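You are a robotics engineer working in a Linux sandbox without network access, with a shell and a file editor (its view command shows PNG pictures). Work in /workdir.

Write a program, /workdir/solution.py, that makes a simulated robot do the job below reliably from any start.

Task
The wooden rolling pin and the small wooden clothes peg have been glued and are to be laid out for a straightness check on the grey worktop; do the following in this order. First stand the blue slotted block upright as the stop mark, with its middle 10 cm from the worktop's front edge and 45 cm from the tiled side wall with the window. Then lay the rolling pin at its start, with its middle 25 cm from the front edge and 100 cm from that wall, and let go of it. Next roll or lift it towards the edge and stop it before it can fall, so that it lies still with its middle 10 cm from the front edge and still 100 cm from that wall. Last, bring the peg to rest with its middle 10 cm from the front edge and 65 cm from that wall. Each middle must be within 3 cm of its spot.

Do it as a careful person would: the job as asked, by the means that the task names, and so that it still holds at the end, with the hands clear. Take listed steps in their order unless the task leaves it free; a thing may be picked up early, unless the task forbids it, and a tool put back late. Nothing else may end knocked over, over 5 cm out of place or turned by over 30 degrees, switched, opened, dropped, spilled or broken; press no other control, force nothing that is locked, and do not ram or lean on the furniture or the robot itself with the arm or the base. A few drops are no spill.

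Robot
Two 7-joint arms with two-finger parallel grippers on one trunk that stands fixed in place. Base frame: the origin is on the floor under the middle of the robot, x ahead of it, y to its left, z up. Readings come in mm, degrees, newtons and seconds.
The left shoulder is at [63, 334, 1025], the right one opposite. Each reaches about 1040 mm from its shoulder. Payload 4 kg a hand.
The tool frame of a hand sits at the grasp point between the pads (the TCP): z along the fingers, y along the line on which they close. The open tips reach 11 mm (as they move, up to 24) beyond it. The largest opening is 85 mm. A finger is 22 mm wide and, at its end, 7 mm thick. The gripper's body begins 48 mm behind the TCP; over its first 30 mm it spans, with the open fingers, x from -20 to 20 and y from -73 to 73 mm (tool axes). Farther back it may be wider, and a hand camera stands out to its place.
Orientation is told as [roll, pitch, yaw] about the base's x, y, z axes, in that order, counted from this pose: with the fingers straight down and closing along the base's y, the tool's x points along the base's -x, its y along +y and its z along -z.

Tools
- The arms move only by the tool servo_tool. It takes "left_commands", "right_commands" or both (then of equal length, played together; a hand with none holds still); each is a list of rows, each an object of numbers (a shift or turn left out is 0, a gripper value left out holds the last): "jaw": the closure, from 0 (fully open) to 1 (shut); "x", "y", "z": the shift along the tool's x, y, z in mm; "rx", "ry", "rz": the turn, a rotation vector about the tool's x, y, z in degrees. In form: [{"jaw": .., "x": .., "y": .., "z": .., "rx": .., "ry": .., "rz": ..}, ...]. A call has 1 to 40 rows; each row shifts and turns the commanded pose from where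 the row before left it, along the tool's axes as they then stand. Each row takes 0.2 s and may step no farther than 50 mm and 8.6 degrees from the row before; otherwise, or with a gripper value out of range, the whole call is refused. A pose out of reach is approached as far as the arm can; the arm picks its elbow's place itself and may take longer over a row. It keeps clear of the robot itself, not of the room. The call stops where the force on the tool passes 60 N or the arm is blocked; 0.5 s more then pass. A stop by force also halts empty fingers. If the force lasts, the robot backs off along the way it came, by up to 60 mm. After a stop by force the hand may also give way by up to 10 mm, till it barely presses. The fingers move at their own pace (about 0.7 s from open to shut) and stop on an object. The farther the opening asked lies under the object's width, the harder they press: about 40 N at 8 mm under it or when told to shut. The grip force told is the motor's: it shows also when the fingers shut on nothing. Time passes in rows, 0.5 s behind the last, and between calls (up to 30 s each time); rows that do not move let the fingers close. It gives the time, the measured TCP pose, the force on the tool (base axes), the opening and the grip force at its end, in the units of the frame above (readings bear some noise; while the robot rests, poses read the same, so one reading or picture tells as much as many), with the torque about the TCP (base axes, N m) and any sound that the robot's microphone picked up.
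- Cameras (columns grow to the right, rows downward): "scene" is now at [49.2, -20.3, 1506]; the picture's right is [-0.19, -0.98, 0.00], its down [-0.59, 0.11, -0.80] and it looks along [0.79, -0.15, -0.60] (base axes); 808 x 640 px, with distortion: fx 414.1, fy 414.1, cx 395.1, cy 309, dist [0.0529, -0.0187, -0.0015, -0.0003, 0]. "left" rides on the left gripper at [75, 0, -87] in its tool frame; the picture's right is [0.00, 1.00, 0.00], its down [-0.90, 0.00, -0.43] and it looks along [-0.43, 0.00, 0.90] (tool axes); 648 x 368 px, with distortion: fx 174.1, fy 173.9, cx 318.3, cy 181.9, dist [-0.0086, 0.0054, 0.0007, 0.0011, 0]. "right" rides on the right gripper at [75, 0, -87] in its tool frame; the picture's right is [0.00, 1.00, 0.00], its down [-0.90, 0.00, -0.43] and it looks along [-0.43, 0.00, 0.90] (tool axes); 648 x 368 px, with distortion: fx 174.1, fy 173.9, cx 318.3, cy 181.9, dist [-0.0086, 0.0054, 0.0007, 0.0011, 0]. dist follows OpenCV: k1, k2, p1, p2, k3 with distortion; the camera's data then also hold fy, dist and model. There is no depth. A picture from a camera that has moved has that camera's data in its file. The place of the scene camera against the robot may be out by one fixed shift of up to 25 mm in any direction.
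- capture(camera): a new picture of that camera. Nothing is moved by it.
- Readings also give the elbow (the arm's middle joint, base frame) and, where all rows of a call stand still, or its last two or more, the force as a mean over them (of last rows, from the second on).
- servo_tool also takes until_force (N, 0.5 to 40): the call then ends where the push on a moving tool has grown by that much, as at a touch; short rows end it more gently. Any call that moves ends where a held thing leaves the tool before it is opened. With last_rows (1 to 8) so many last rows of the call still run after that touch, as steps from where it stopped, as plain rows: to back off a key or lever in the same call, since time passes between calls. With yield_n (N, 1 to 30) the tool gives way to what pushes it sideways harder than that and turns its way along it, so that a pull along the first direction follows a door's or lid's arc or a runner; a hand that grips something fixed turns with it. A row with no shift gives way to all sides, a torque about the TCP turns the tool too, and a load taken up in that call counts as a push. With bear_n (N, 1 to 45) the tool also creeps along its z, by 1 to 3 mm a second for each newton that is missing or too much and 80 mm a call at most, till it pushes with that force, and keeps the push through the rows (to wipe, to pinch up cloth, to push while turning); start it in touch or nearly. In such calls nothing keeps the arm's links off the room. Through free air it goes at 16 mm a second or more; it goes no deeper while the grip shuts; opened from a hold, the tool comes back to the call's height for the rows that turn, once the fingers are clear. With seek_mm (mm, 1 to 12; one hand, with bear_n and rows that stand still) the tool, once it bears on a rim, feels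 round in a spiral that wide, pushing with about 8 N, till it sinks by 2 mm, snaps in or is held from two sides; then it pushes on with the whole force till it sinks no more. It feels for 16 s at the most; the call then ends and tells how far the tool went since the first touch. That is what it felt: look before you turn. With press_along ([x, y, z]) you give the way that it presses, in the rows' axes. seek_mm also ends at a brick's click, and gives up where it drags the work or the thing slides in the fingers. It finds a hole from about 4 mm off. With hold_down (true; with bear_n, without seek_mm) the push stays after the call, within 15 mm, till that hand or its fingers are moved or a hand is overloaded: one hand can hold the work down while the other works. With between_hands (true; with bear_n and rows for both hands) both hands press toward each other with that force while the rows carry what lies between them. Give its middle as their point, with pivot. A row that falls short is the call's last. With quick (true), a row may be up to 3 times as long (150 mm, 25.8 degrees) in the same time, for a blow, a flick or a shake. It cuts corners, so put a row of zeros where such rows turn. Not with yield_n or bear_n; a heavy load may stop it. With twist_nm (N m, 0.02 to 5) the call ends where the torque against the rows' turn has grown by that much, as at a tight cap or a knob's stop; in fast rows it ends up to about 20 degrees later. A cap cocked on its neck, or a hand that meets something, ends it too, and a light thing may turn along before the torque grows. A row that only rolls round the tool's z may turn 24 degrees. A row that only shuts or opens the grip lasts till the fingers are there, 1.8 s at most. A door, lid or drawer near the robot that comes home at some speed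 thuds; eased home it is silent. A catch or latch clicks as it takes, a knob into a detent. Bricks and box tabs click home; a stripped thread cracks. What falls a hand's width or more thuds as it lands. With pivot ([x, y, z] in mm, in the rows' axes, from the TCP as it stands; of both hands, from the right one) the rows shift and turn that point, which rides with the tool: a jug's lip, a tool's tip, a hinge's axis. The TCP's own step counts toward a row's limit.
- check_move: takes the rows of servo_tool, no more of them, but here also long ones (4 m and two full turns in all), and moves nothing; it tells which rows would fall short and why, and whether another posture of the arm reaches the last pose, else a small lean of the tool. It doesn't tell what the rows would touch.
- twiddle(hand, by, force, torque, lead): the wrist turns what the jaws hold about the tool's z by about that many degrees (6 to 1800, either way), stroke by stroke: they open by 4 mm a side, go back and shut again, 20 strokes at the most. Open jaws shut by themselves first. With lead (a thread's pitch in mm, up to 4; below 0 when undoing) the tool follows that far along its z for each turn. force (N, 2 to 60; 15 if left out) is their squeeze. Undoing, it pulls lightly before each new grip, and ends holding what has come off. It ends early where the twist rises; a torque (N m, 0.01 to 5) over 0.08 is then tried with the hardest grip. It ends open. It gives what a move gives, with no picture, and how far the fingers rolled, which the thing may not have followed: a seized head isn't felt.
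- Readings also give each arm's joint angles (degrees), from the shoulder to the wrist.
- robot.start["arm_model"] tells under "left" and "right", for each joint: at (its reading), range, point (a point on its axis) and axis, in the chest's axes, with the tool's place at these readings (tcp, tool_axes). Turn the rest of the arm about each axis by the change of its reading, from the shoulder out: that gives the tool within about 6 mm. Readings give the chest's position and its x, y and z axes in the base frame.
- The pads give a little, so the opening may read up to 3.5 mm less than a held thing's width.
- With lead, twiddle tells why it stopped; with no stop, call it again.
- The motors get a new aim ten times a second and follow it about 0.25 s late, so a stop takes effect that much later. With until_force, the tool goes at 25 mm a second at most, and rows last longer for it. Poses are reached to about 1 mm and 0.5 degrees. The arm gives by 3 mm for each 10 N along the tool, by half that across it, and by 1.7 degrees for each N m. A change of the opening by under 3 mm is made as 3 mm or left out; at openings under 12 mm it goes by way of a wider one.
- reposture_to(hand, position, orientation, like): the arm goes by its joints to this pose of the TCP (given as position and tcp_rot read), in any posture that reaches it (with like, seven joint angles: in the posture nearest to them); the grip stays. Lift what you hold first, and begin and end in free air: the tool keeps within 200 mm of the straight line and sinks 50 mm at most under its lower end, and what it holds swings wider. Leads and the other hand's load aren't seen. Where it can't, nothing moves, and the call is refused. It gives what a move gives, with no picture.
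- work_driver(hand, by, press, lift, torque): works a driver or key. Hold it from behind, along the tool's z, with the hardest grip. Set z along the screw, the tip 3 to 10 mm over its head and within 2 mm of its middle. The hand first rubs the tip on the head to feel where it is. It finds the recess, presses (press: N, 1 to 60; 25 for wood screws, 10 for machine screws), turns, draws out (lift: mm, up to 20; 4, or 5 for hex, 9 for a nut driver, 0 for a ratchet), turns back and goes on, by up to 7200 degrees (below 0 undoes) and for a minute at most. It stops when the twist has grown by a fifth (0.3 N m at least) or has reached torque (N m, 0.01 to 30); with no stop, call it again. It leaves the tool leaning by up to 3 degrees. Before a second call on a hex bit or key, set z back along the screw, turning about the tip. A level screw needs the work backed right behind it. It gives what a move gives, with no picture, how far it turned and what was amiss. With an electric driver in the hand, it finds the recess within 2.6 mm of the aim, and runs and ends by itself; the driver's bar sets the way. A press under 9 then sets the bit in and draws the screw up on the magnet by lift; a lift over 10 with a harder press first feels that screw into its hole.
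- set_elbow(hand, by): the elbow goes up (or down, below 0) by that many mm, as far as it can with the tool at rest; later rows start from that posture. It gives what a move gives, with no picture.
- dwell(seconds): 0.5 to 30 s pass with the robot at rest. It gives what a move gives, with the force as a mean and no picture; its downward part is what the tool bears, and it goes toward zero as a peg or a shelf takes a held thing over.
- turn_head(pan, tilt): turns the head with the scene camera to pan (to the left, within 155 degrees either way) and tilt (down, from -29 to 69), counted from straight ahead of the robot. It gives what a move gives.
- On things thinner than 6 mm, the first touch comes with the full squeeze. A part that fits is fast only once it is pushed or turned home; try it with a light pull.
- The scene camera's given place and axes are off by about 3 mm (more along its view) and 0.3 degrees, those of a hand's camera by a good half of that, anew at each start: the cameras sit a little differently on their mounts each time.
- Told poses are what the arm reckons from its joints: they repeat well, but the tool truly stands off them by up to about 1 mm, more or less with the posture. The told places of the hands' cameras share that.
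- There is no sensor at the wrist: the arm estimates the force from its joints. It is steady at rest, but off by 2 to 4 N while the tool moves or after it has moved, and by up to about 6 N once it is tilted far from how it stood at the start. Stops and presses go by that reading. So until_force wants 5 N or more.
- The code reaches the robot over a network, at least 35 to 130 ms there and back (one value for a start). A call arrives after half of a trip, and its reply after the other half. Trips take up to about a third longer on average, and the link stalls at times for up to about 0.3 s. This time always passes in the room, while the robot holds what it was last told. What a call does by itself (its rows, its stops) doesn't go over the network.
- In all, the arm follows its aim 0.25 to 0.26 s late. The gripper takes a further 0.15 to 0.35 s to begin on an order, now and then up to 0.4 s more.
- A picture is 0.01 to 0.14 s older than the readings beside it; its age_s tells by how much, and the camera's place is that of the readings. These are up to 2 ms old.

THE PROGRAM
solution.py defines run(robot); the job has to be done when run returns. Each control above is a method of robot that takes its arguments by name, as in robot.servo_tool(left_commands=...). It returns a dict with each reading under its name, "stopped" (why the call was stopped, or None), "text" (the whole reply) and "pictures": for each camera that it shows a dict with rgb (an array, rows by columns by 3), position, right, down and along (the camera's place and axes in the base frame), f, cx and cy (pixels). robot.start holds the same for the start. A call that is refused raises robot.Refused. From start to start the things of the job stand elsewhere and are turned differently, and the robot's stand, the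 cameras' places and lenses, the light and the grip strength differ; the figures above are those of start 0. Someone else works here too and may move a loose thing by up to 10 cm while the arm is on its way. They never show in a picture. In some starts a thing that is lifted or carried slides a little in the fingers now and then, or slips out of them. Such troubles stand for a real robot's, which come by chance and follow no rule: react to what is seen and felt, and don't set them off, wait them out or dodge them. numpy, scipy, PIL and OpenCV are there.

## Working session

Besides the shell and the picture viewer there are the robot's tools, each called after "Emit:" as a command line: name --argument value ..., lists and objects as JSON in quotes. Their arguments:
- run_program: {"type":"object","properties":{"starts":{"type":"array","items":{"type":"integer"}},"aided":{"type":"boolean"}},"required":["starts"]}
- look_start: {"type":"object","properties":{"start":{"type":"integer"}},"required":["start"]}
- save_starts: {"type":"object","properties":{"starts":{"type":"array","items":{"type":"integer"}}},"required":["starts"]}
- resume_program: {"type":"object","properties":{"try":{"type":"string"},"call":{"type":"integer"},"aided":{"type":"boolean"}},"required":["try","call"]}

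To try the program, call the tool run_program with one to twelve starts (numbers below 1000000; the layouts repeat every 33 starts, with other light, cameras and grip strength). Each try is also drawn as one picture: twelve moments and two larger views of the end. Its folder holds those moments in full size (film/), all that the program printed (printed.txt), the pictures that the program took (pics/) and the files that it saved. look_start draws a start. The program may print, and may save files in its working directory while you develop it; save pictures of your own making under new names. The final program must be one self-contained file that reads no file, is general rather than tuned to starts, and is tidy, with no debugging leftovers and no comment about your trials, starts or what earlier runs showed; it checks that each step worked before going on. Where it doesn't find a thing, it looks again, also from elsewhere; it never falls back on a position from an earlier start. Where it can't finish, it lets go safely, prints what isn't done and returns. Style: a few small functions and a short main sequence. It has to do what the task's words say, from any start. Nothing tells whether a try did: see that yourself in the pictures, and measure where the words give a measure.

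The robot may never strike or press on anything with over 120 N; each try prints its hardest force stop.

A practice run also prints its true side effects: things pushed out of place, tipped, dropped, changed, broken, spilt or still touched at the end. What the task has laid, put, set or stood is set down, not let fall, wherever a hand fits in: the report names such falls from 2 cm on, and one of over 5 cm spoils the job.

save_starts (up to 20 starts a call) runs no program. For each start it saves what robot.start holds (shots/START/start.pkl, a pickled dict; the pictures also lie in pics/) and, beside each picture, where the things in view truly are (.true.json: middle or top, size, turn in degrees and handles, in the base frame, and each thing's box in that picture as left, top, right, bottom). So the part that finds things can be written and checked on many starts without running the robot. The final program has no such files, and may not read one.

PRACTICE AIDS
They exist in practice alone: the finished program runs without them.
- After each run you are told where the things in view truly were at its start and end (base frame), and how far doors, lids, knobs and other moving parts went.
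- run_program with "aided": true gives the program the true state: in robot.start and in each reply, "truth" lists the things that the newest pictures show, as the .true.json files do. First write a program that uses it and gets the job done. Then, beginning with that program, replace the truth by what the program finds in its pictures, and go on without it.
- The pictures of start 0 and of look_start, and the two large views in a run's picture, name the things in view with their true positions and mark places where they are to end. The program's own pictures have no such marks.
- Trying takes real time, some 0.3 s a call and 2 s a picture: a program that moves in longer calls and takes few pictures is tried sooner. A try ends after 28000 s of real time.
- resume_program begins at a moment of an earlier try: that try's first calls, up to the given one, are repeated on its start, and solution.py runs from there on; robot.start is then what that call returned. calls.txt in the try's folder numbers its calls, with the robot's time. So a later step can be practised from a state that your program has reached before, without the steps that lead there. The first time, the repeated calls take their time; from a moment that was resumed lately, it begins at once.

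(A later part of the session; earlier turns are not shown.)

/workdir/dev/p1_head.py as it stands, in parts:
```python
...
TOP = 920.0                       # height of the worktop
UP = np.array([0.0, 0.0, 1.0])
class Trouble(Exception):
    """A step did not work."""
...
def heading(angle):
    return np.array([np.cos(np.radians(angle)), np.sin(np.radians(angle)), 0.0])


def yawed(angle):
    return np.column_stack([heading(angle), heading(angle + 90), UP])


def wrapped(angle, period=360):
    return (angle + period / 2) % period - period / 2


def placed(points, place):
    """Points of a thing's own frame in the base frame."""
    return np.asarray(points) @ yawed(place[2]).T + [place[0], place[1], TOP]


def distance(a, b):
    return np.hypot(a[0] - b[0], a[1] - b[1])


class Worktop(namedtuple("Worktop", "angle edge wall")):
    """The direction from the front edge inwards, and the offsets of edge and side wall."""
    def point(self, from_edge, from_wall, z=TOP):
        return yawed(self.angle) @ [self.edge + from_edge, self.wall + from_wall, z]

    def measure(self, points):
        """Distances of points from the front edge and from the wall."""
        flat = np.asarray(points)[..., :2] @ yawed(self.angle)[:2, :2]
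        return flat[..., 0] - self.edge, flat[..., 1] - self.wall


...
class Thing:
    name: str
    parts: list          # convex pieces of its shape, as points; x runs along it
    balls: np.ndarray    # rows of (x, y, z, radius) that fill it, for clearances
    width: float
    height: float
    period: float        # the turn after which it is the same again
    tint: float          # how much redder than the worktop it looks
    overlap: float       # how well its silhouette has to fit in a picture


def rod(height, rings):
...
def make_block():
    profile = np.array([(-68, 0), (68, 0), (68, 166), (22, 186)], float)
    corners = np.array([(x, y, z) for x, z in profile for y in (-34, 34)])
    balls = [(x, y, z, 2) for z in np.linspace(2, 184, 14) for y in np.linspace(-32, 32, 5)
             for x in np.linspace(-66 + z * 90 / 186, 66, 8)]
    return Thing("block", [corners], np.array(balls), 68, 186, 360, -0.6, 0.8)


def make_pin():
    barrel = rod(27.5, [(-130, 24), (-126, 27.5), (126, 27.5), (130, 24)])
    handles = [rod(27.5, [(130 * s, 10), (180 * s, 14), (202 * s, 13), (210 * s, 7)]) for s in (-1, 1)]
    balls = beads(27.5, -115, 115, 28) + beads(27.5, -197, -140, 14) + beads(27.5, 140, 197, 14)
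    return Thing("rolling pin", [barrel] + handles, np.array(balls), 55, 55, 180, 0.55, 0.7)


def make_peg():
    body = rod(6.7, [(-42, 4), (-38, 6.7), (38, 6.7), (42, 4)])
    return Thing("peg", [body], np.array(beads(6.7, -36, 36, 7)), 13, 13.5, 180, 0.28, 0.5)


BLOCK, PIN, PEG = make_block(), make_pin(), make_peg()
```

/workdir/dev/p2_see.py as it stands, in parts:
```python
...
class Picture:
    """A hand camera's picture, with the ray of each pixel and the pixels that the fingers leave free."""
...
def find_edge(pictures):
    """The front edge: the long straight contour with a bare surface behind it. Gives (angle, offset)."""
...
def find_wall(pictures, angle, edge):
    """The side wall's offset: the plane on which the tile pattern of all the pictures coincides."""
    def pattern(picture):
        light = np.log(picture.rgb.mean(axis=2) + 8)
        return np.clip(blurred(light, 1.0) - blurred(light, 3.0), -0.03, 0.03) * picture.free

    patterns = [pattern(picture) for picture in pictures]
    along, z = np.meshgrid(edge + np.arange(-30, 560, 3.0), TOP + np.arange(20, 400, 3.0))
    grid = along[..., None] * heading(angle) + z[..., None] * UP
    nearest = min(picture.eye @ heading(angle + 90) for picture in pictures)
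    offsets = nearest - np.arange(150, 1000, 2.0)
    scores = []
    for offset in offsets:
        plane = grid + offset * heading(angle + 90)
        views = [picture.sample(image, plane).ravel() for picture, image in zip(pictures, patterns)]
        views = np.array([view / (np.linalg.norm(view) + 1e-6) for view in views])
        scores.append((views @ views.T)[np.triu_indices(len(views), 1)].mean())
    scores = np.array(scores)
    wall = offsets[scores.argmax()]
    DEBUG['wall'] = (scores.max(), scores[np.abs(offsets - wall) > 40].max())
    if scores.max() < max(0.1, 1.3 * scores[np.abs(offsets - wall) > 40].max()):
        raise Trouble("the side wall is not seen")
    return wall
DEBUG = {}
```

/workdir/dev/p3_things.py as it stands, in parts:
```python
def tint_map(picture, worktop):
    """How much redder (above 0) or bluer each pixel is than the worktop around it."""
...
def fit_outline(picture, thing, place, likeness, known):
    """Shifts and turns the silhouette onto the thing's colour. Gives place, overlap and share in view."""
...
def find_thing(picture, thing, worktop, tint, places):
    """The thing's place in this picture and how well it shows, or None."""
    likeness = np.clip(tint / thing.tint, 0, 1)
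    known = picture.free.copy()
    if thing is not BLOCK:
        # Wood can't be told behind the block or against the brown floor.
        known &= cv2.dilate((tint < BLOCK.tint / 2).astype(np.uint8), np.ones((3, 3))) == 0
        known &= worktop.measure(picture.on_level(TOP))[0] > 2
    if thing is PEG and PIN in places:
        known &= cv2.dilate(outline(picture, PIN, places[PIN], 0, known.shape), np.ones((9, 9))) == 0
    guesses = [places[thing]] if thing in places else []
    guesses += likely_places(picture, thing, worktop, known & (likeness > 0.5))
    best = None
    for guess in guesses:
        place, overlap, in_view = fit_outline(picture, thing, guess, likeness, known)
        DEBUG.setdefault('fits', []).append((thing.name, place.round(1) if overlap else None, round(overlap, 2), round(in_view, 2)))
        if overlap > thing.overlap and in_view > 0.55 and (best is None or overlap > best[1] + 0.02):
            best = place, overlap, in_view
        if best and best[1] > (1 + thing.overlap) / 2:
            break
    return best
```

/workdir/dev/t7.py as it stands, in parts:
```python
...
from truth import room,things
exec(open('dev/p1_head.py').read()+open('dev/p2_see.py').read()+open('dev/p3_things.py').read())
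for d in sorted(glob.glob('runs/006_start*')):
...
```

```bash
cd /workdir; python3 - <<'E'
s=open('dev/p3_things.py').read()
a=s.index("    best = None\n    for guess in guesses:")
s=s[:a]+'''    best = None
    for guess in guesses:
        place, overlap, in_view = fit_outline(picture, thing, guess, likeness, known)
        needed = 0.3 if thing in places and same_place(thing, place, places[thing]) else thing.in_view
        if overlap > thing.overlap and in_view > needed and (best is None or overlap > best.overlap + 0.02):
            best = Sighting(place, overlap, in_view)
    return best


def find_things(picture, worktop, places):
    """Sightings of all the things that show in the picture; places tells where they were last seen."""
    tint = tint_map(picture, worktop)
    places, sightings = dict(places), {}
    for thing in (BLOCK, PIN, PEG):
        sighting = find_thing(picture, thing, worktop, tint, places)
        if sighting:
            sightings[thing], places[thing] = sighting, sighting.place
    return sightings


'''
s='Sighting = namedtuple("Sighting", "place overlap in_view")\n\n\n'+s.replace("The thing's place in this picture and how well it shows, or None.","The best sighting of the thing in this picture, or None.")
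open('dev/p3_things.py','w').write(s)
s=open('dev/p1_head.py').read()
s=s.replace("    overlap: float       # how well its silhouette has to fit in a picture\n","    overlap: float       # how well its silhouette has to fit in a picture\n    in_view: float       # how much of it has to show to find it in a new place\n")
s=s.replace("-0.6, 0.8)","-0.6, 0.87, 0.8)").replace("0.55, 0.7)","0.55, 0.7, 0.6)").replace("0.28, 0.5)","0.28, 0.5, 0.6)")
s+='''def same_place(thing, a, b):
    return distance(a, b) < 15 and abs(wrapped(a[2] - b[2], thing.period)) < 8


'''
open('dev/p1_head.py','w').write(s)
s=open('dev/p2_see.py').read()
s=s.replace("    DEBUG['wall'] = (scores.max(), scores[np.abs(offsets - wall) > 40].max())\n","").replace("DEBUG = {}\n","\n").replace("max(0.1, 1.3 * scores[np.abs(offsets - wall) > 40].max())","max(0.2, 1.3 * scores[np.abs(offsets - wall) > 80].max())")
open('dev/p2_see.py','w').write(s)
E
cat > dev/p4_plan.py <<'E'
# ---------------------------------------------------------------- planning

Pose = namedtuple("Pose", "position axes")
Plan = namedtuple("Plan", "hand grip start end cost")
SIDES = {"right": 1, "left": -1}
UPPER_ARM, FOREARM, WRIST_TO_TCP = 421.0, 314.0, 309.5
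FINGERS_DOWN = np.diag([-1.0, 1.0, -1.0])
TRAVEL_HEIGHT = TOP + 320         # the hands travel above all the things
STAND_OFF = 120                   # the hand looks at a thing from this far before it goes in
OPENING = {BLOCK: 85, PIN: 80, PEG: 36}


def aimed(position, azimuth, tilt):
    """A pose with the fingers tilted from straight down towards the azimuth, the camera on the upper side."""
    along = np.sin(np.radians(tilt)) * heading(azimuth) - np.cos(np.radians(tilt)) * UP
    across = heading(azimuth - 90)
    return Pose(np.array(position, float), np.column_stack([np.cross(across, along), across, along]))


def gripping(grip, place, lift=0):
    """The hand's pose for a grip that is given in the thing's own frame."""
    return Pose(placed(grip.position, place) + lift * UP, yawed(place[2]) @ grip.axes)


def backed(pose, by):
    return Pose(pose.position - by * pose.axes[:, 2], pose.axes)


def shoulder(hand):
    return np.array([60.0, -335.0 * SIDES[hand], 1025.0])


def posture(hand, pose):
    """The seven joint angles that give this pose with the elbow up, or None if it is out of reach."""
    wrist = backed(pose, WRIST_TO_TCP).position - shoulder(hand)
    reach = np.linalg.norm(wrist)
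    if not 280 < reach < 722:
        return None
    swing = np.arctan2(wrist[1], wrist[0])
    lean = np.arccos(wrist[2] / reach) - np.arccos((UPPER_ARM**2 + reach**2 - FOREARM**2) / (2 * UPPER_ARM * reach))
    bend = np.arccos((reach**2 - UPPER_ARM**2 - FOREARM**2) / (2 * UPPER_ARM * FOREARM))
    turn = Rotation.from_euler("ZY", [swing, lean + bend]).as_matrix().T @ pose.axes * [-1, -1, 1]
    twist, flex, roll = np.degrees([np.arctan2(turn[1, 2], turn[0, 2]), np.arccos(np.clip(turn[2, 2], -1, 1)),
                                    np.arctan2(turn[2, 1], -turn[2, 0])])
    if abs(twist) + abs(roll) > 180:
        twist, flex, roll = wrapped(twist + 180), -flex, wrapped(roll + 180)
    if abs(flex) > 112 or max(abs(twist), abs(roll)) > 160:
        return None
    swing, lean, bend = np.degrees([swing, lean, bend])
    side = SIDES[hand]
    return np.array([side * swing, lean, 0, bend, -side * twist, flex, -side * roll])


def overhead(hand, pose):
    """A pose at travel height from which the hand can come straight down to this one, or None."""
    inwards = (shoulder(hand) - backed(pose, WRIST_TO_TCP).position) * [1, 1, 0]
    above = np.append(pose.position[:2], max(pose.position[2], TRAVEL_HEIGHT))
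    for share in (0, 0.1, 0.2, 0.3, 0.4, 0.5, -0.2, -0.4):
        high = Pose(above + share * inwards, pose.axes)
        if posture(hand, high) is not None:
            return high
    return None


def fingertip_reach(opening):
    """How far the fingertips stand beyond the TCP."""
    return np.sqrt(57.2**2 - (opening / 2 - 5.4)**2) - 32.5


def arm_balls(hand, pose, opening):
    """Balls that fill the gripper, its cameras, the wrist and the arm."""
    tip, half = fingertip_reach(opening), opening / 2
    balls = [(x, side * (half + 4), tip - back, 5) for side in (-1, 1) for x in (-6, 6) for back in (5, 15, 25, 35)]
    balls += [(x, side * y, z, 13) for side in (-1, 1) for x in (-7, 7)
              for y, z in ((half + 15, tip - 52), (45 + half / 3, -68), (half / 2 + 10, -62))]
    balls += [(0, side * 38, -85, 24) for side in (-1, 1)] + [(75, 0, -95, 32), (55, 0, -145, 45), (0, 0, -110, 40)]
    balls += [(0, 0, -back, 48) for back in np.linspace(150, WRIST_TO_TCP, 5)]
    balls = np.array(balls, float)
    balls[:, :3] = balls[:, :3] @ pose.axes.T + pose.position
    swing, lean = posture(hand, pose)[:2]
    elbow = shoulder(hand) + UPPER_ARM * aimed(UP, SIDES[hand] * swing, 180 - lean).axes[:, 2]
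    return np.vstack([balls, [(*point, 60) for point in np.linspace(balls[-1, :3], elbow, 7)[1:]]])


def thing_balls(thing, place, lift=0):
    return np.column_stack([placed(thing.balls[:, :3], place) + lift * UP, thing.balls[:, 3]])


def gap(balls, others):
    return (cdist(balls[:, :3], others[:, :3]) - balls[:, 3:] - others[:, 3]).min(initial=500)


def obstacles_for(thing, places):
    return np.vstack([np.empty((0, 4))] + [thing_balls(other, places[other]) for other in places if other is not thing])


def clearance(hand, poses, opening, obstacles, worktop):
    """The least room that the arm has in these poses; below 0 if it collides or can't reach."""
    if any(posture(hand, pose) is None for pose in poses):
        return -1
    balls = np.vstack([arm_balls(hand, pose, opening) for pose in poses])
    from_edge, from_wall = worktop.measure(balls)
    window_sill = np.where(from_edge < 0, 110, 0)
    return min(gap(balls, obstacles), (from_wall - window_sill - balls[:, 3]).min())


def way_in(hand, pose):
    """Poses from travel height down to the stand-off and on into the grip; empty if there is no such way."""
    stand_off = backed(pose, STAND_OFF)
    high = overhead(hand, stand_off) if posture(hand, pose) is not None else None
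    if high is None:
        return []
    descent = [Pose(point, pose.axes) for point in np.linspace(high.position, stand_off.position, 6)]
    return descent + [backed(pose, by) for by in np.linspace(STAND_OFF, 0, 7)[1:]]


def grips(thing):
    """Ways to hold the thing, in its own frame, each with a cost and the angle by which closing may turn it."""
    if thing is BLOCK:
        # From the sloping side, above the centre of mass.
        for tilt in (45, 55, 65, 75, 85):
            yield abs(tilt - 65) / 10, aimed((12, 0, 122), 0, tilt), 0
    elif thing is PIN:
        # As deep as the gripper's body allows; off the middle only where that is out of reach.
        for tilt, off_middle in product((20, 30, 35, 40, 45), (0, 15, 30, 60, 90)):
            height = max(33, 59 - 48 * np.cos(np.radians(tilt)) + 20 * np.sin(np.radians(tilt)))
            yield tilt / 5 + off_middle, aimed((-0.12 * tilt - off_middle, 0, height), 0, tilt), 0
    else:
        # With the fingertips just clear of the worktop.
        for tilt, off_middle, skew in product((5, 20, 30, 40, 50, 60, 70), (0, -20, 20), (0, -20, 20)):
            height = 2.5 + fingertip_reach(13) * np.cos(np.radians(tilt)) + 11 * np.sin(np.radians(tilt))
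            cost = abs(tilt - 15) / 3 + abs(off_middle) / 2 + abs(skew) / 2
            yield cost, aimed((-0.22 * tilt - off_middle, 0, height), 0, tilt), skew


def stay_cost(hand, pose, opening, obstacles, worktop):
    """What it costs to go in to this pose: little room, a stretched arm and a straight wrist are dear."""
    poses = way_in(hand, pose)
    room = clearance(hand, poses, opening, obstacles, worktop) if poses else -1
    if room < 4:
        return np.inf
    joints = posture(hand, pose)
    return 2 * max(0, 25 - room) + max(0, 45 - joints[3]) / 2 + max(0, 25 - abs(joints[5])) / 4


def plan_move(thing, places, spot, yaws, worktop):
    """The best hand and grip to take the thing to the spot, with one of the yaws (best first), or None."""
    obstacles = obstacles_for(thing, places)
    plans = []
    for hand, (grip_cost, grip, skew), half_turn in product(SIDES, grips(thing), np.arange(0, 360, thing.period)):
        start = places[thing] + [0, 0, half_turn + skew]
        cost = grip_cost + stay_cost(hand, gripping(grip, start), OPENING[thing], obstacles, worktop)
        if cost == np.inf:
            continue
        for rank, yaw in enumerate(yaws):
            turn = wrapped(yaw - start[2])
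            end = np.array([spot[0], spot[1], start[2] + turn])
            if abs(turn) < 135 and gap(thing_balls(thing, end), obstacles) > 4:
                there = stay_cost(hand, gripping(grip, end), OPENING[thing], obstacles, worktop)
                plans.append(Plan(hand, grip, start, end, cost + there + 12 * rank))
    return min((plan for plan in plans if plan.cost < np.inf), key=lambda plan: plan.cost, default=None)


def plan_route(thing, plan, places, worktop):
    """The lift and the places to pass: as low as can be, round the other things rather than over them."""
    obstacles = obstacles_for(thing, places)
    (u0, u1), (v0, v1) = worktop.measure([plan.start, plan.end])
    corners = [((u0 + u1) / 2, (v0 + v1) / 2), (u0, v1), (u1, v0)]
    corners += product((u0, (u0 + u1) / 2), (min(v0, v1) - 80, min(max(v0, v1) + 80, 1000)))
    routes = []
    for lift, corner in product((10, 26, 70), corners):
        stops = [plan.start, np.append(worktop.point(*corner)[:2], plan.start[2]),
                 np.append(plan.end[:2], plan.start[2]), plan.end]
        path = np.vstack([np.linspace(a, b, 2 + int(np.abs(b - a).max() / 15)) for a, b in zip(stops, stops[1:])])
        poses = [gripping(plan.grip, place, lift) for place in path]
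        rooms = [gap(thing_balls(thing, place, lift), obstacles) for place in path]
        room = min(*rooms, clearance(plan.hand, poses, thing.width, obstacles, worktop))
        if room > 2:
            length = sum(distance(a, b) for a, b in zip(stops, stops[1:]))
            straight = corner is corners[0]
            routes.append((length + 12 * lift + 20 * max(0, 20 - room), lift, stops[2 if straight else 1:]))
    if not routes:
        raise Trouble(f"no free way for the {thing.name}")
    return min(routes, key=lambda route: route[0])[1:]


E
cat > dev/p5_act.py <<'E'
# ---------------------------------------------------------------- moving the arms

class Arms:
    """The robot's arms and hand cameras, with the newest readings."""

    def __init__(self, robot):
        self.robot = robot
        self.state = robot.start

    def call(self, control, **arguments):
        try:
            self.state = control(**arguments)
        except self.robot.Refused as refusal:
            raise Trouble(f"a move was refused: {refusal}") from None
        return self.state["stopped"]

    def pose(self, hand):
        turn = Rotation.from_euler("xyz", self.state[hand + "_tcp_rot"], degrees=True)
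        return Pose(np.array(self.state[hand + "_position"], float), turn.as_matrix() @ FINGERS_DOWN)

    def opening(self, hand):
        return self.state[hand + "_gripper_width"]

    def picture(self, hand):
        return Picture(self.robot.capture(camera=hand)["pictures"][hand], self.opening(hand))

    def set_opening(self, hand, opening):
        self.call(self.robot.servo_tool, **{hand + "_commands": [{"jaw": 1 - opening / 85}]})

    def glide(self, hand, target, step=45, **guard):
        """Moves in a straight line, easing in and out. Gives the reason if it was stopped."""
        start = self.pose(hand)
        shift = target.position - start.position
        turn = Rotation.from_matrix(start.axes.T @ target.axes).as_rotvec()
        steps = max(np.linalg.norm(shift) / step, np.degrees(np.linalg.norm(turn)) / (step / 6))
        shares = (1 - np.cos(np.linspace(0, np.pi, min(int(1.6 * steps) + 2, 40)))) / 2
        rows = []
        for done, share in zip(shares, np.diff(shares)):
            axes = start.axes @ Rotation.from_rotvec(turn * done).as_matrix()
            values = np.append(axes.T @ shift, np.degrees(turn)) * share
            rows.append(dict(zip(("x", "y", "z", "rx", "ry", "rz"), values.tolist())))
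        return self.call(self.robot.servo_tool, **{hand + "_commands": rows + [{"x": 0}]}, **guard)

    def go(self, hand, target, step=45, within=8, **guard):
        """Glides to the pose and makes sure that the hand is there."""
        for _ in range(3):
            stopped = self.glide(hand, target, step, **guard)
            miss = np.linalg.norm(self.pose(hand).position - target.position)
            if stopped or miss < within:
                break
        if miss > max(within, 4):
            raise Trouble(f"the {hand} hand is {miss:.0f} mm short: {stopped}")

    def rise(self, hand):
        """Brings a low hand up to travel height."""
        now = self.pose(hand)
        if now.position[2] < TRAVEL_HEIGHT - 20:
            self.go(hand, overhead(hand, now) or Pose(now.position + 100 * UP, now.axes), within=30)

    def travel(self, hand, target):
        """Swings the arm to a high pose, with its elbow up."""
        joints = posture(hand, target)
        if joints is None:
            raise Trouble(f"the {hand} hand can't reach that far")
        angles = Rotation.from_matrix(target.axes @ FINGERS_DOWN).as_euler("xyz", degrees=True)
        try:
            stopped = self.call(self.robot.reposture_to, hand=hand, position=target.position.tolist(),
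                                orientation=angles.tolist(), like=joints.tolist())
        except Trouble:
            return self.go(hand, target)
        if stopped:
            raise Trouble(f"the {hand} arm was stopped: {stopped}")

    def park(self, hand):
        rest = aimed((450, -335 * SIDES[hand], 1300 if hand == "right" else 1380), 0, 45)
        if np.linalg.norm(self.pose(hand).position - rest.position) > 20:
            self.travel(hand, rest)


def survey_worktop(arms, pictures):
    """Measures the front edge from above it, then the side wall from three viewpoints."""
    for shift in (0, 40, -40):
        try:
            angle, edge = find_edge(pictures)
            beside = Worktop(angle, edge, shoulder("right") @ heading(angle + 90))
            arms.go("right", aimed(beside.point(shift / 2 - 20, shift, TOP + 300), angle, 30))
            pictures.append(arms.picture("right"))
            angle, edge = find_edge(pictures[-1:])
            inwards = max(beside.measure(shoulder("right"))[0] + 480, -40)
            for further, height in ((0, 310), (110, 320), (40, 430)):
                arms.go("right", aimed(beside.point(inwards + further, shift - 200, TOP + height), angle - 45, 75))
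                pictures.append(arms.picture("right"))
            return Worktop(angle, edge, find_wall(pictures[-3:], angle, edge))
        except Trouble as trouble:
            print(f"Looking again: {trouble}.")
            for hand in SIDES:
                arms.travel(hand, aimed((420 + shift, -335 * SIDES[hand], TOP + 330), 20, 35))
                pictures.append(arms.picture(hand))
                arms.park(hand)
    raise Trouble("the worktop could not be measured")


# ---------------------------------------------------------------- handling the things

class Job:
    """Keeps track of where the things are, and moves them."""

    def __init__(self, arms):
        self.arms = arms
        self.hand = "right"
        self.places = {}
        pictures = [Picture(arms.state["pictures"][hand], arms.opening(hand)) for hand in SIDES]
        for hand in ("left", "right"):
            arms.park(hand)
        pictures += [arms.picture(hand) for hand in SIDES]
        self.worktop = survey_worktop(arms, pictures)
        views = [find_things(picture, self.worktop, {}) for picture in pictures[2:6]]
        for thing in (BLOCK, PIN, PEG):
            sightings = [view[thing] for view in views if thing in view]
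            if sightings:
                self.places[thing] = max(sightings, key=lambda seen: seen.overlap * seen.in_view).place

    def look(self):
        """Takes a picture with the working hand and gives the things that it shows."""
        sightings = find_things(self.arms.picture(self.hand), self.worktop, self.places)
        self.places.update({thing: seen.place for thing, seen in sightings.items()})
        return sightings

    def bring_hand(self, hand, high):
        """Makes this the working hand, the other one out of its way, and takes it to a high pose."""
        self.arms.rise(self.hand)
        if hand != self.hand:
            self.arms.park(self.hand)
        self.hand = hand
        self.arms.travel(hand, high)

    def search(self, thing):
        """Looks for a thing from one viewpoint after another."""
        if thing in self.look():
            return
        self.places.pop(thing, None)
        for from_edge, from_wall, hand in product((-20, 160), (700, 950, 450), SIDES):
            view = aimed(self.worktop.point(from_edge, from_wall, TOP + 380), self.worktop.angle, 50)
            if posture(hand, view) is not None:
                self.bring_hand(hand, view)
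                if thing in self.look():
                    return
        raise Trouble(f"the {thing.name} is not found")

    def choose_plan(self, thing, spot, yaws):
        """A move to the spot or, where no one grip reaches both ends, part of the way there."""
        place = self.places[thing]
        for share in (1, 0.8, 0.6, 0.4, 0.25):
            aim = place[:2] + share * (spot[:2] - place[:2])
            plan = plan_move(thing, self.places, aim, yaws if share == 1 else [place[2], place[2] + 180], self.worktop)
            if plan:
                return plan
        raise Trouble(f"no grip reaches the {thing.name}")

    def follow(self, thing, plan):
        """Looks again and fits the plan to what is seen. Gives None if anything has been moved."""
        before = dict(self.places)
        if thing not in self.look():
            self.places.pop(thing)
            return None
        if not all(other in before and same_place(other, before[other], self.places[other]) for other in self.places):
            return None
        change = self.places[thing] - before[thing]
        return plan._replace(start=plan.start + [change[0], change[1], wrapped(change[2], thing.period)])

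    def take(self, thing, plan):
        """Goes in, looking on the way, and shuts the fingers. Gives the fitted plan, or None if it must be made anew."""
        arms, hand = self.arms, plan.hand
        stand_off = backed(gripping(plan.grip, plan.start), STAND_OFF)
        self.bring_hand(hand, overhead(hand, stand_off))
        arms.set_opening(hand, OPENING[thing])
        plan = self.follow(thing, plan) if thing in self.look() else plan
        for back in (STAND_OFF, 50, 0):
            if plan is None:
                return None
            pose = backed(gripping(plan.grip, plan.start), back)
            if back == STAND_OFF:
                arms.go(hand, pose, step=30)
            else:
                self.inside = True
                arms.go(hand, pose, step=10, within=1.5 if back == 0 else 4, until_force=10)
            plan = self.follow(thing, plan)
        return plan

    def holds(self, thing):
        return abs(self.arms.opening(self.hand) - thing.width) < 5

    def carry(self, thing, plan):
        """Shuts the fingers, lifts the thing just clear and takes it to its spot."""
        lift, stops = plan_route(thing, plan, self.places, self.worktop)
        self.arms.set_opening(self.hand, 0)
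        self.held = thing
        now = self.arms.pose(self.hand)
        grip = Pose(yawed(plan.start[2]).T @ (now.position - placed([0, 0, 0], plan.start)) * [1, 0, 1], plan.grip.axes)
        previous = None
        for place in [plan.start] + stops:
            if not self.holds(thing):
                raise Trouble(f"the {thing.name} is not between the fingers")
            if previous is None or np.abs(place - previous).max() > 1:
                self.arms.go(self.hand, gripping(grip, place, lift), step=6 if previous is None else 20)
                previous = place
            self.places[thing] = place

    def let_go(self, thing):
        """Sets down what is held, opens the fingers and backs out."""
        arms, hand = self.arms, self.hand
        if self.held and self.holds(thing):
            now = arms.pose(hand)
            arms.glide(hand, Pose(now.position - (now.position[2] - self.rest_height + 3) * UP, now.axes), 3, until_force=8)
        if self.held:
            arms.set_opening(hand, OPENING[thing])
            arms.call(arms.robot.dwell, seconds=1)
        self.held = None
        if self.inside:
            arms.glide(hand, backed(arms.pose(hand), STAND_OFF), 20)
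        self.inside = False
E
```

```text
(no output)
```

```bash
cd /workdir && ls -la . dev runs && cat dev/p1_head.py dev/p2_see.py
```

```text
.:
total 48
drwxr-xr-x  7 agent agent 4096 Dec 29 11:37 .
drwxr-xr-x 22 root  root  4096 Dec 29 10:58 ..
drwxr-xr-x  2 agent agent 4096 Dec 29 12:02 dev
-rw-r--r--  1 agent agent  589 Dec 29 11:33 mont.py
drwxr-xr-x  2 agent agent 4096 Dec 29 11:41 pics
drwxr-xr-x 17 agent agent 4096 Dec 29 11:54 runs
drwxr-xr-x 42 agent agent 4096 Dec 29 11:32 shots
-rw-r--r--  1 agent agent 4534 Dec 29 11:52 solution.py
drwxr-xr-x  3 agent agent 4096 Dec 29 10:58 start0
-rw-r--r--  1 agent agent  739 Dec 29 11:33 tab.py
-rw-r--r--  1 agent agent 1171 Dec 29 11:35 truth.py

dev:
total 100
drwxr-xr-x 2 agent agent  4096 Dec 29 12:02 .
drwxr-xr-x 7 agent agent  4096 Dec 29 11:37 ..
-rw-r--r-- 1 agent agent  2322 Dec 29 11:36 base.py
-rw-r--r-- 1 agent agent  1201 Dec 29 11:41 cam.py
-rw-r--r-- 1 agent agent  3895 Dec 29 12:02 p1_head.py
-rw-r--r-- 1 agent agent  4840 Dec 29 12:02 p2_see.py
-rw-r--r-- 1 agent agent  5629 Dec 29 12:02 p3_things.py
-rw-r--r-- 1 agent agent  9485 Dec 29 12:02 p4_plan.py
-rw-r--r-- 1 agent agent 10495 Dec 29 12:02 p5_act.py
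-rw-r--r-- 1 agent agent   767 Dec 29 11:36 t1.py
-rw-r--r-- 1 agent agent   709 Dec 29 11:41 t2.py
-rw-r--r-- 1 agent agent   756 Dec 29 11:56 t3.py
-rw-r--r-- 1 agent agent   924 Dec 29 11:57 t4.py
-rw-r--r-- 1 agent agent   586 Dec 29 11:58 t5.py
-rw-r--r-- 1 agent agent   708 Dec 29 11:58 t6.py
-rw-r--r-- 1 agent agent   992 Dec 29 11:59 t7.py
-rw-r--r-- 1 agent agent  1714 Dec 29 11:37 x1.py
-rw-r--r-- 1 agent agent  3247 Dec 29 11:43 x2.py
-rw-r--r-- 1 agent agent  2212 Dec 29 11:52 x3.py

runs:
total 68
drwxr-xr-x 17 agent agent 4096 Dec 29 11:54 .
drwxr-xr-x  7 agent agent 4096 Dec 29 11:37 ..
drwxr-xr-x  3 agent agent 4096 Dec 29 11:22 002_start1
drwxr-xr-x  4 agent agent 4096 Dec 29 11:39 004_start0
drwxr-xr-x  4 agent agent 4096 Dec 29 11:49 005_start0
drwxr-xr-x  4 agent agent 4096 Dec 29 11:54 006_start1
drwxr-xr-x  4 agent agent 4096 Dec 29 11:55 006_start12
drwxr-xr-x  4 agent agent 4096 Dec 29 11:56 006_start18
drwxr-xr-x  4 agent agent 4096 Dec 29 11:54 006_start2
drwxr-xr-x  4 agent agent 4096 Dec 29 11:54 006_start23
drwxr-xr-x  4 agent agent 4096 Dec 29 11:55 006_start28
drwxr-xr-x  4 agent agent 4096 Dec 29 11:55 006_start3
drwxr-xr-x  4 agent agent 4096 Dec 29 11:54 006_start4
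drwxr-xr-x  4 agent agent 4096 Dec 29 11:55 006_start5
drwxr-xr-x  4 agent agent 4096 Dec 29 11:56 006_start7
drwxr-xr-x  4 agent agent 4096 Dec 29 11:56 006_start8
drwxr-xr-x  4 agent agent 4096 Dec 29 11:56 006_start9
"""Lays out the slotted block, the rolling pin and the peg on the worktop.

Lengths are in mm and angles in degrees. The place of a thing is (x, y, yaw) in the base frame.
Everything is found with the two hand cameras.
"""
from collections import namedtuple
from dataclasses import dataclass
from itertools import product

import cv2
import numpy as np
from scipy.spatial.distance import cdist
from scipy.spatial.transform import Rotation

TOP = 920.0                       # height of the worktop
UP = np.array([0.0, 0.0, 1.0])


class Trouble(Exception):
    """A step did not work."""


# ---------------------------------------------------------------- geometry

def heading(angle):
    return np.array([np.cos(np.radians(angle)), np.sin(np.radians(angle)), 0.0])


def yawed(angle):
    return np.column_stack([heading(angle), heading(angle + 90), UP])


def wrapped(angle, period=360):
    return (angle + period / 2) % period - period / 2


def placed(points, place):
    """Points of a thing's own frame in the base frame."""
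    return np.asarray(points) @ yawed(place[2]).T + [place[0], place[1], TOP]


def distance(a, b):
    return np.hypot(a[0] - b[0], a[1] - b[1])


class Worktop(namedtuple("Worktop", "angle edge wall")):
    """The direction from the front edge inwards, and the offsets of edge and side wall."""

    def point(self, from_edge, from_wall, z=TOP):
        return yawed(self.angle) @ [self.edge + from_edge, self.wall + from_wall, z]

    def measure(self, points):
        """Distances of points from the front edge and from the wall."""
        flat = np.asarray(points)[..., :2] @ yawed(self.angle)[:2, :2]
        return flat[..., 0] - self.edge, flat[..., 1] - self.wall


# ---------------------------------------------------------------- the things

@dataclass(eq=False)
class Thing:
    name: str
    parts: list          # convex pieces of its shape, as points; x runs along it
    balls: np.ndarray    # rows of (x, y, z, radius) that fill it, for clearances
    width: float
    height: float
    period: float        # the turn after which it is the same again
    tint: float          # how much redder than the worktop it looks
    overlap: float       # how well its silhouette has to fit in a picture
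    in_view: float       # how much of it has to show to find it in a new place


def rod(height, rings):
    """Outline points of a lying round piece, from (x, radius) pairs."""
    around = np.radians(np.arange(0, 360, 22.5))
    return np.array([(x, r * np.cos(a), height + r * np.sin(a)) for x, r in rings for a in around])


def beads(height, first, last, radius):
    count = int((last - first) / radius * 1.5) + 2
    return [(x, 0, height, radius) for x in np.linspace(first, last, count)]


def make_block():
    profile = np.array([(-68, 0), (68, 0), (68, 166), (22, 186)], float)
    corners = np.array([(x, y, z) for x, z in profile for y in (-34, 34)])
    balls = [(x, y, z, 2) for z in np.linspace(2, 184, 14) for y in np.linspace(-32, 32, 5)
             for x in np.linspace(-66 + z * 90 / 186, 66, 8)]
    return Thing("block", [corners], np.array(balls), 68, 186, 360, -0.6, 0.87, 0.8)


def make_pin():
    barrel = rod(27.5, [(-130, 24), (-126, 27.5), (126, 27.5), (130, 24)])
    handles = [rod(27.5, [(130 * s, 10), (180 * s, 14), (202 * s, 13), (210 * s, 7)]) for s in (-1, 1)]
    balls = beads(27.5, -115, 115, 28) + beads(27.5, -197, -140, 14) + beads(27.5, 140, 197, 14)
    return Thing("rolling pin", [barrel] + handles, np.array(balls), 55, 55, 180, 0.55, 0.7, 0.6)


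def make_peg():
    body = rod(6.7, [(-42, 4), (-38, 6.7), (38, 6.7), (42, 4)])
    return Thing("peg", [body], np.array(beads(6.7, -36, 36, 7)), 13, 13.5, 180, 0.28, 0.5, 0.6)


BLOCK, PIN, PEG = make_block(), make_pin(), make_peg()


def same_place(thing, a, b):
    return distance(a, b) < 15 and abs(wrapped(a[2] - b[2], thing.period)) < 8


# ---------------------------------------------------------------- seeing

class Picture:
    """A hand camera's picture, with the ray of each pixel and the pixels that the fingers leave free."""

    def __init__(self, shot, opening):
        self.rgb = shot["rgb"].astype(np.float32)
        self.eye = np.array(shot["position"], float)
        self.axes = np.array([shot["right"], shot["down"], shot["along"]], float)
        self.lens = np.array([[shot["f"], 0, shot["cx"]], [0, shot.get("fy", shot["f"]), shot["cy"]], [0, 0, 1]])
        self.dist = np.array(shot.get("dist", np.zeros(5)), float)
        rows, columns = self.rgb.shape[:2]
        pixels = np.dstack(np.meshgrid(np.arange(columns), np.arange(rows))).astype(float)
        flat = cv2.undistortPoints(pixels.reshape(-1, 1, 2), self.lens, self.dist).reshape(rows, columns, 2)
        self.rays = flat @ self.axes[:2] + self.axes[2]
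        side, down = np.abs(flat[..., 0]), flat[..., 1]
        between_fingers = (side < opening / 270 - 0.02) & (down < 0.54)
        self.free = (down < 0.05) | (side > 0.6 + down) | between_fingers

    def project(self, points):
        """Pixels of points; those behind the camera fall far outside the picture."""
        local = (points - self.eye) @ self.axes.T
        x, y = (np.clip(local[..., i] / np.maximum(local[..., 2], 1e-3), -3, 3) for i in (0, 1))
        k1, k2, p1, p2, k3 = self.dist
        r = np.minimum(x * x + y * y, 5)
        gain = 1 + r * (k1 + r * (k2 + r * k3))
        bent = np.stack([x * gain + 2 * p1 * x * y + p2 * (r + 2 * x * x),
                         y * gain + 2 * p2 * x * y + p1 * (r + 2 * y * y)], -1)
        return bent * self.lens.diagonal()[:2] + self.lens[:2, 2]

    def on_level(self, z):
        """Where each pixel's ray meets the level z."""
        return self.eye + self.rays * ((z - self.eye[2]) / np.minimum(self.rays[..., 2:], -1e-3))

    def sample(self, image, points):
        pixels = self.project(points).astype(np.float32)
        return cv2.remap(image, pixels[..., 0], pixels[..., 1], cv2.INTER_LINEAR)


def blurred(image, sigma):
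    return cv2.GaussianBlur(image, (0, 0), sigma)


def contour_points(picture):
    """The picture's contours, laid on the level of the worktop."""
    light = blurred(np.log(picture.rgb + 12), 1.0) * 1000
    dx, dy = (cv2.Sobel(light, cv2.CV_32F, *order).astype(np.int16) for order in ((1, 0), (0, 1)))
    contours = cv2.Canny(dx, dy, 200, 350, L2gradient=True) > 0
    points = picture.on_level(TOP)[contours & picture.free][:, :2]
    return points[np.hypot(*points.T) < 1400]


def find_edge(pictures):
    """The front edge: the long straight contour with a bare surface behind it. Gives (angle, offset)."""
    points = np.vstack([contour_points(picture) for picture in pictures])
    offsets = np.arange(250, 900, 2.0)
    best = (0, 0, 0)
    for angle in np.arange(-70, 70, 0.25):
        count = np.histogram(points @ heading(angle)[:2], offsets)[0]
        on_line = np.convolve(count, np.ones(4), "valid")
        behind = np.lib.stride_tricks.sliding_window_view(on_line[6:], 40).max(axis=1)
        score = on_line[:len(behind)] - 2 * behind
        best = max(best, (score.max(), angle, offsets[score.argmax()] + 4))
    score, angle, offset = best
    if score < 60:
        raise Trouble("the worktop's front edge is not seen")
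    for band in (5, 4, 3):
        across, along = (points @ yawed(angle)[:2, :2]).T
        near = np.abs(across - offset) < band
        slope, offset = np.polyfit(along[near], across[near], 1)
        angle -= np.degrees(slope)
    return angle, offset


def find_wall(pictures, angle, edge):
    """The side wall's offset: the plane on which the tile pattern of all the pictures coincides."""
    def pattern(picture):
        light = np.log(picture.rgb.mean(axis=2) + 8)
        return np.clip(blurred(light, 1.0) - blurred(light, 3.0), -0.03, 0.03) * picture.free

    patterns = [pattern(picture) for picture in pictures]
    along, z = np.meshgrid(edge + np.arange(-30, 560, 3.0), TOP + np.arange(20, 400, 3.0))
    grid = along[..., None] * heading(angle) + z[..., None] * UP
    nearest = min(picture.eye @ heading(angle + 90) for picture in pictures)
    offsets = nearest - np.arange(150, 1000, 2.0)
    scores = []
    for offset in offsets:
        plane = grid + offset * heading(angle + 90)
        views = [picture.sample(image, plane).ravel() for picture, image in zip(pictures, patterns)]
        views = np.array([view / (np.linalg.norm(view) + 1e-6) for view in views])
        scores.append((views @ views.T)[np.triu_indices(len(views), 1)].mean())
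    scores = np.array(scores)
    wall = offsets[scores.argmax()]
    if scores.max() < max(0.2, 1.3 * scores[np.abs(offsets - wall) > 80].max()):
        raise Trouble("the side wall is not seen")
    return wall
```

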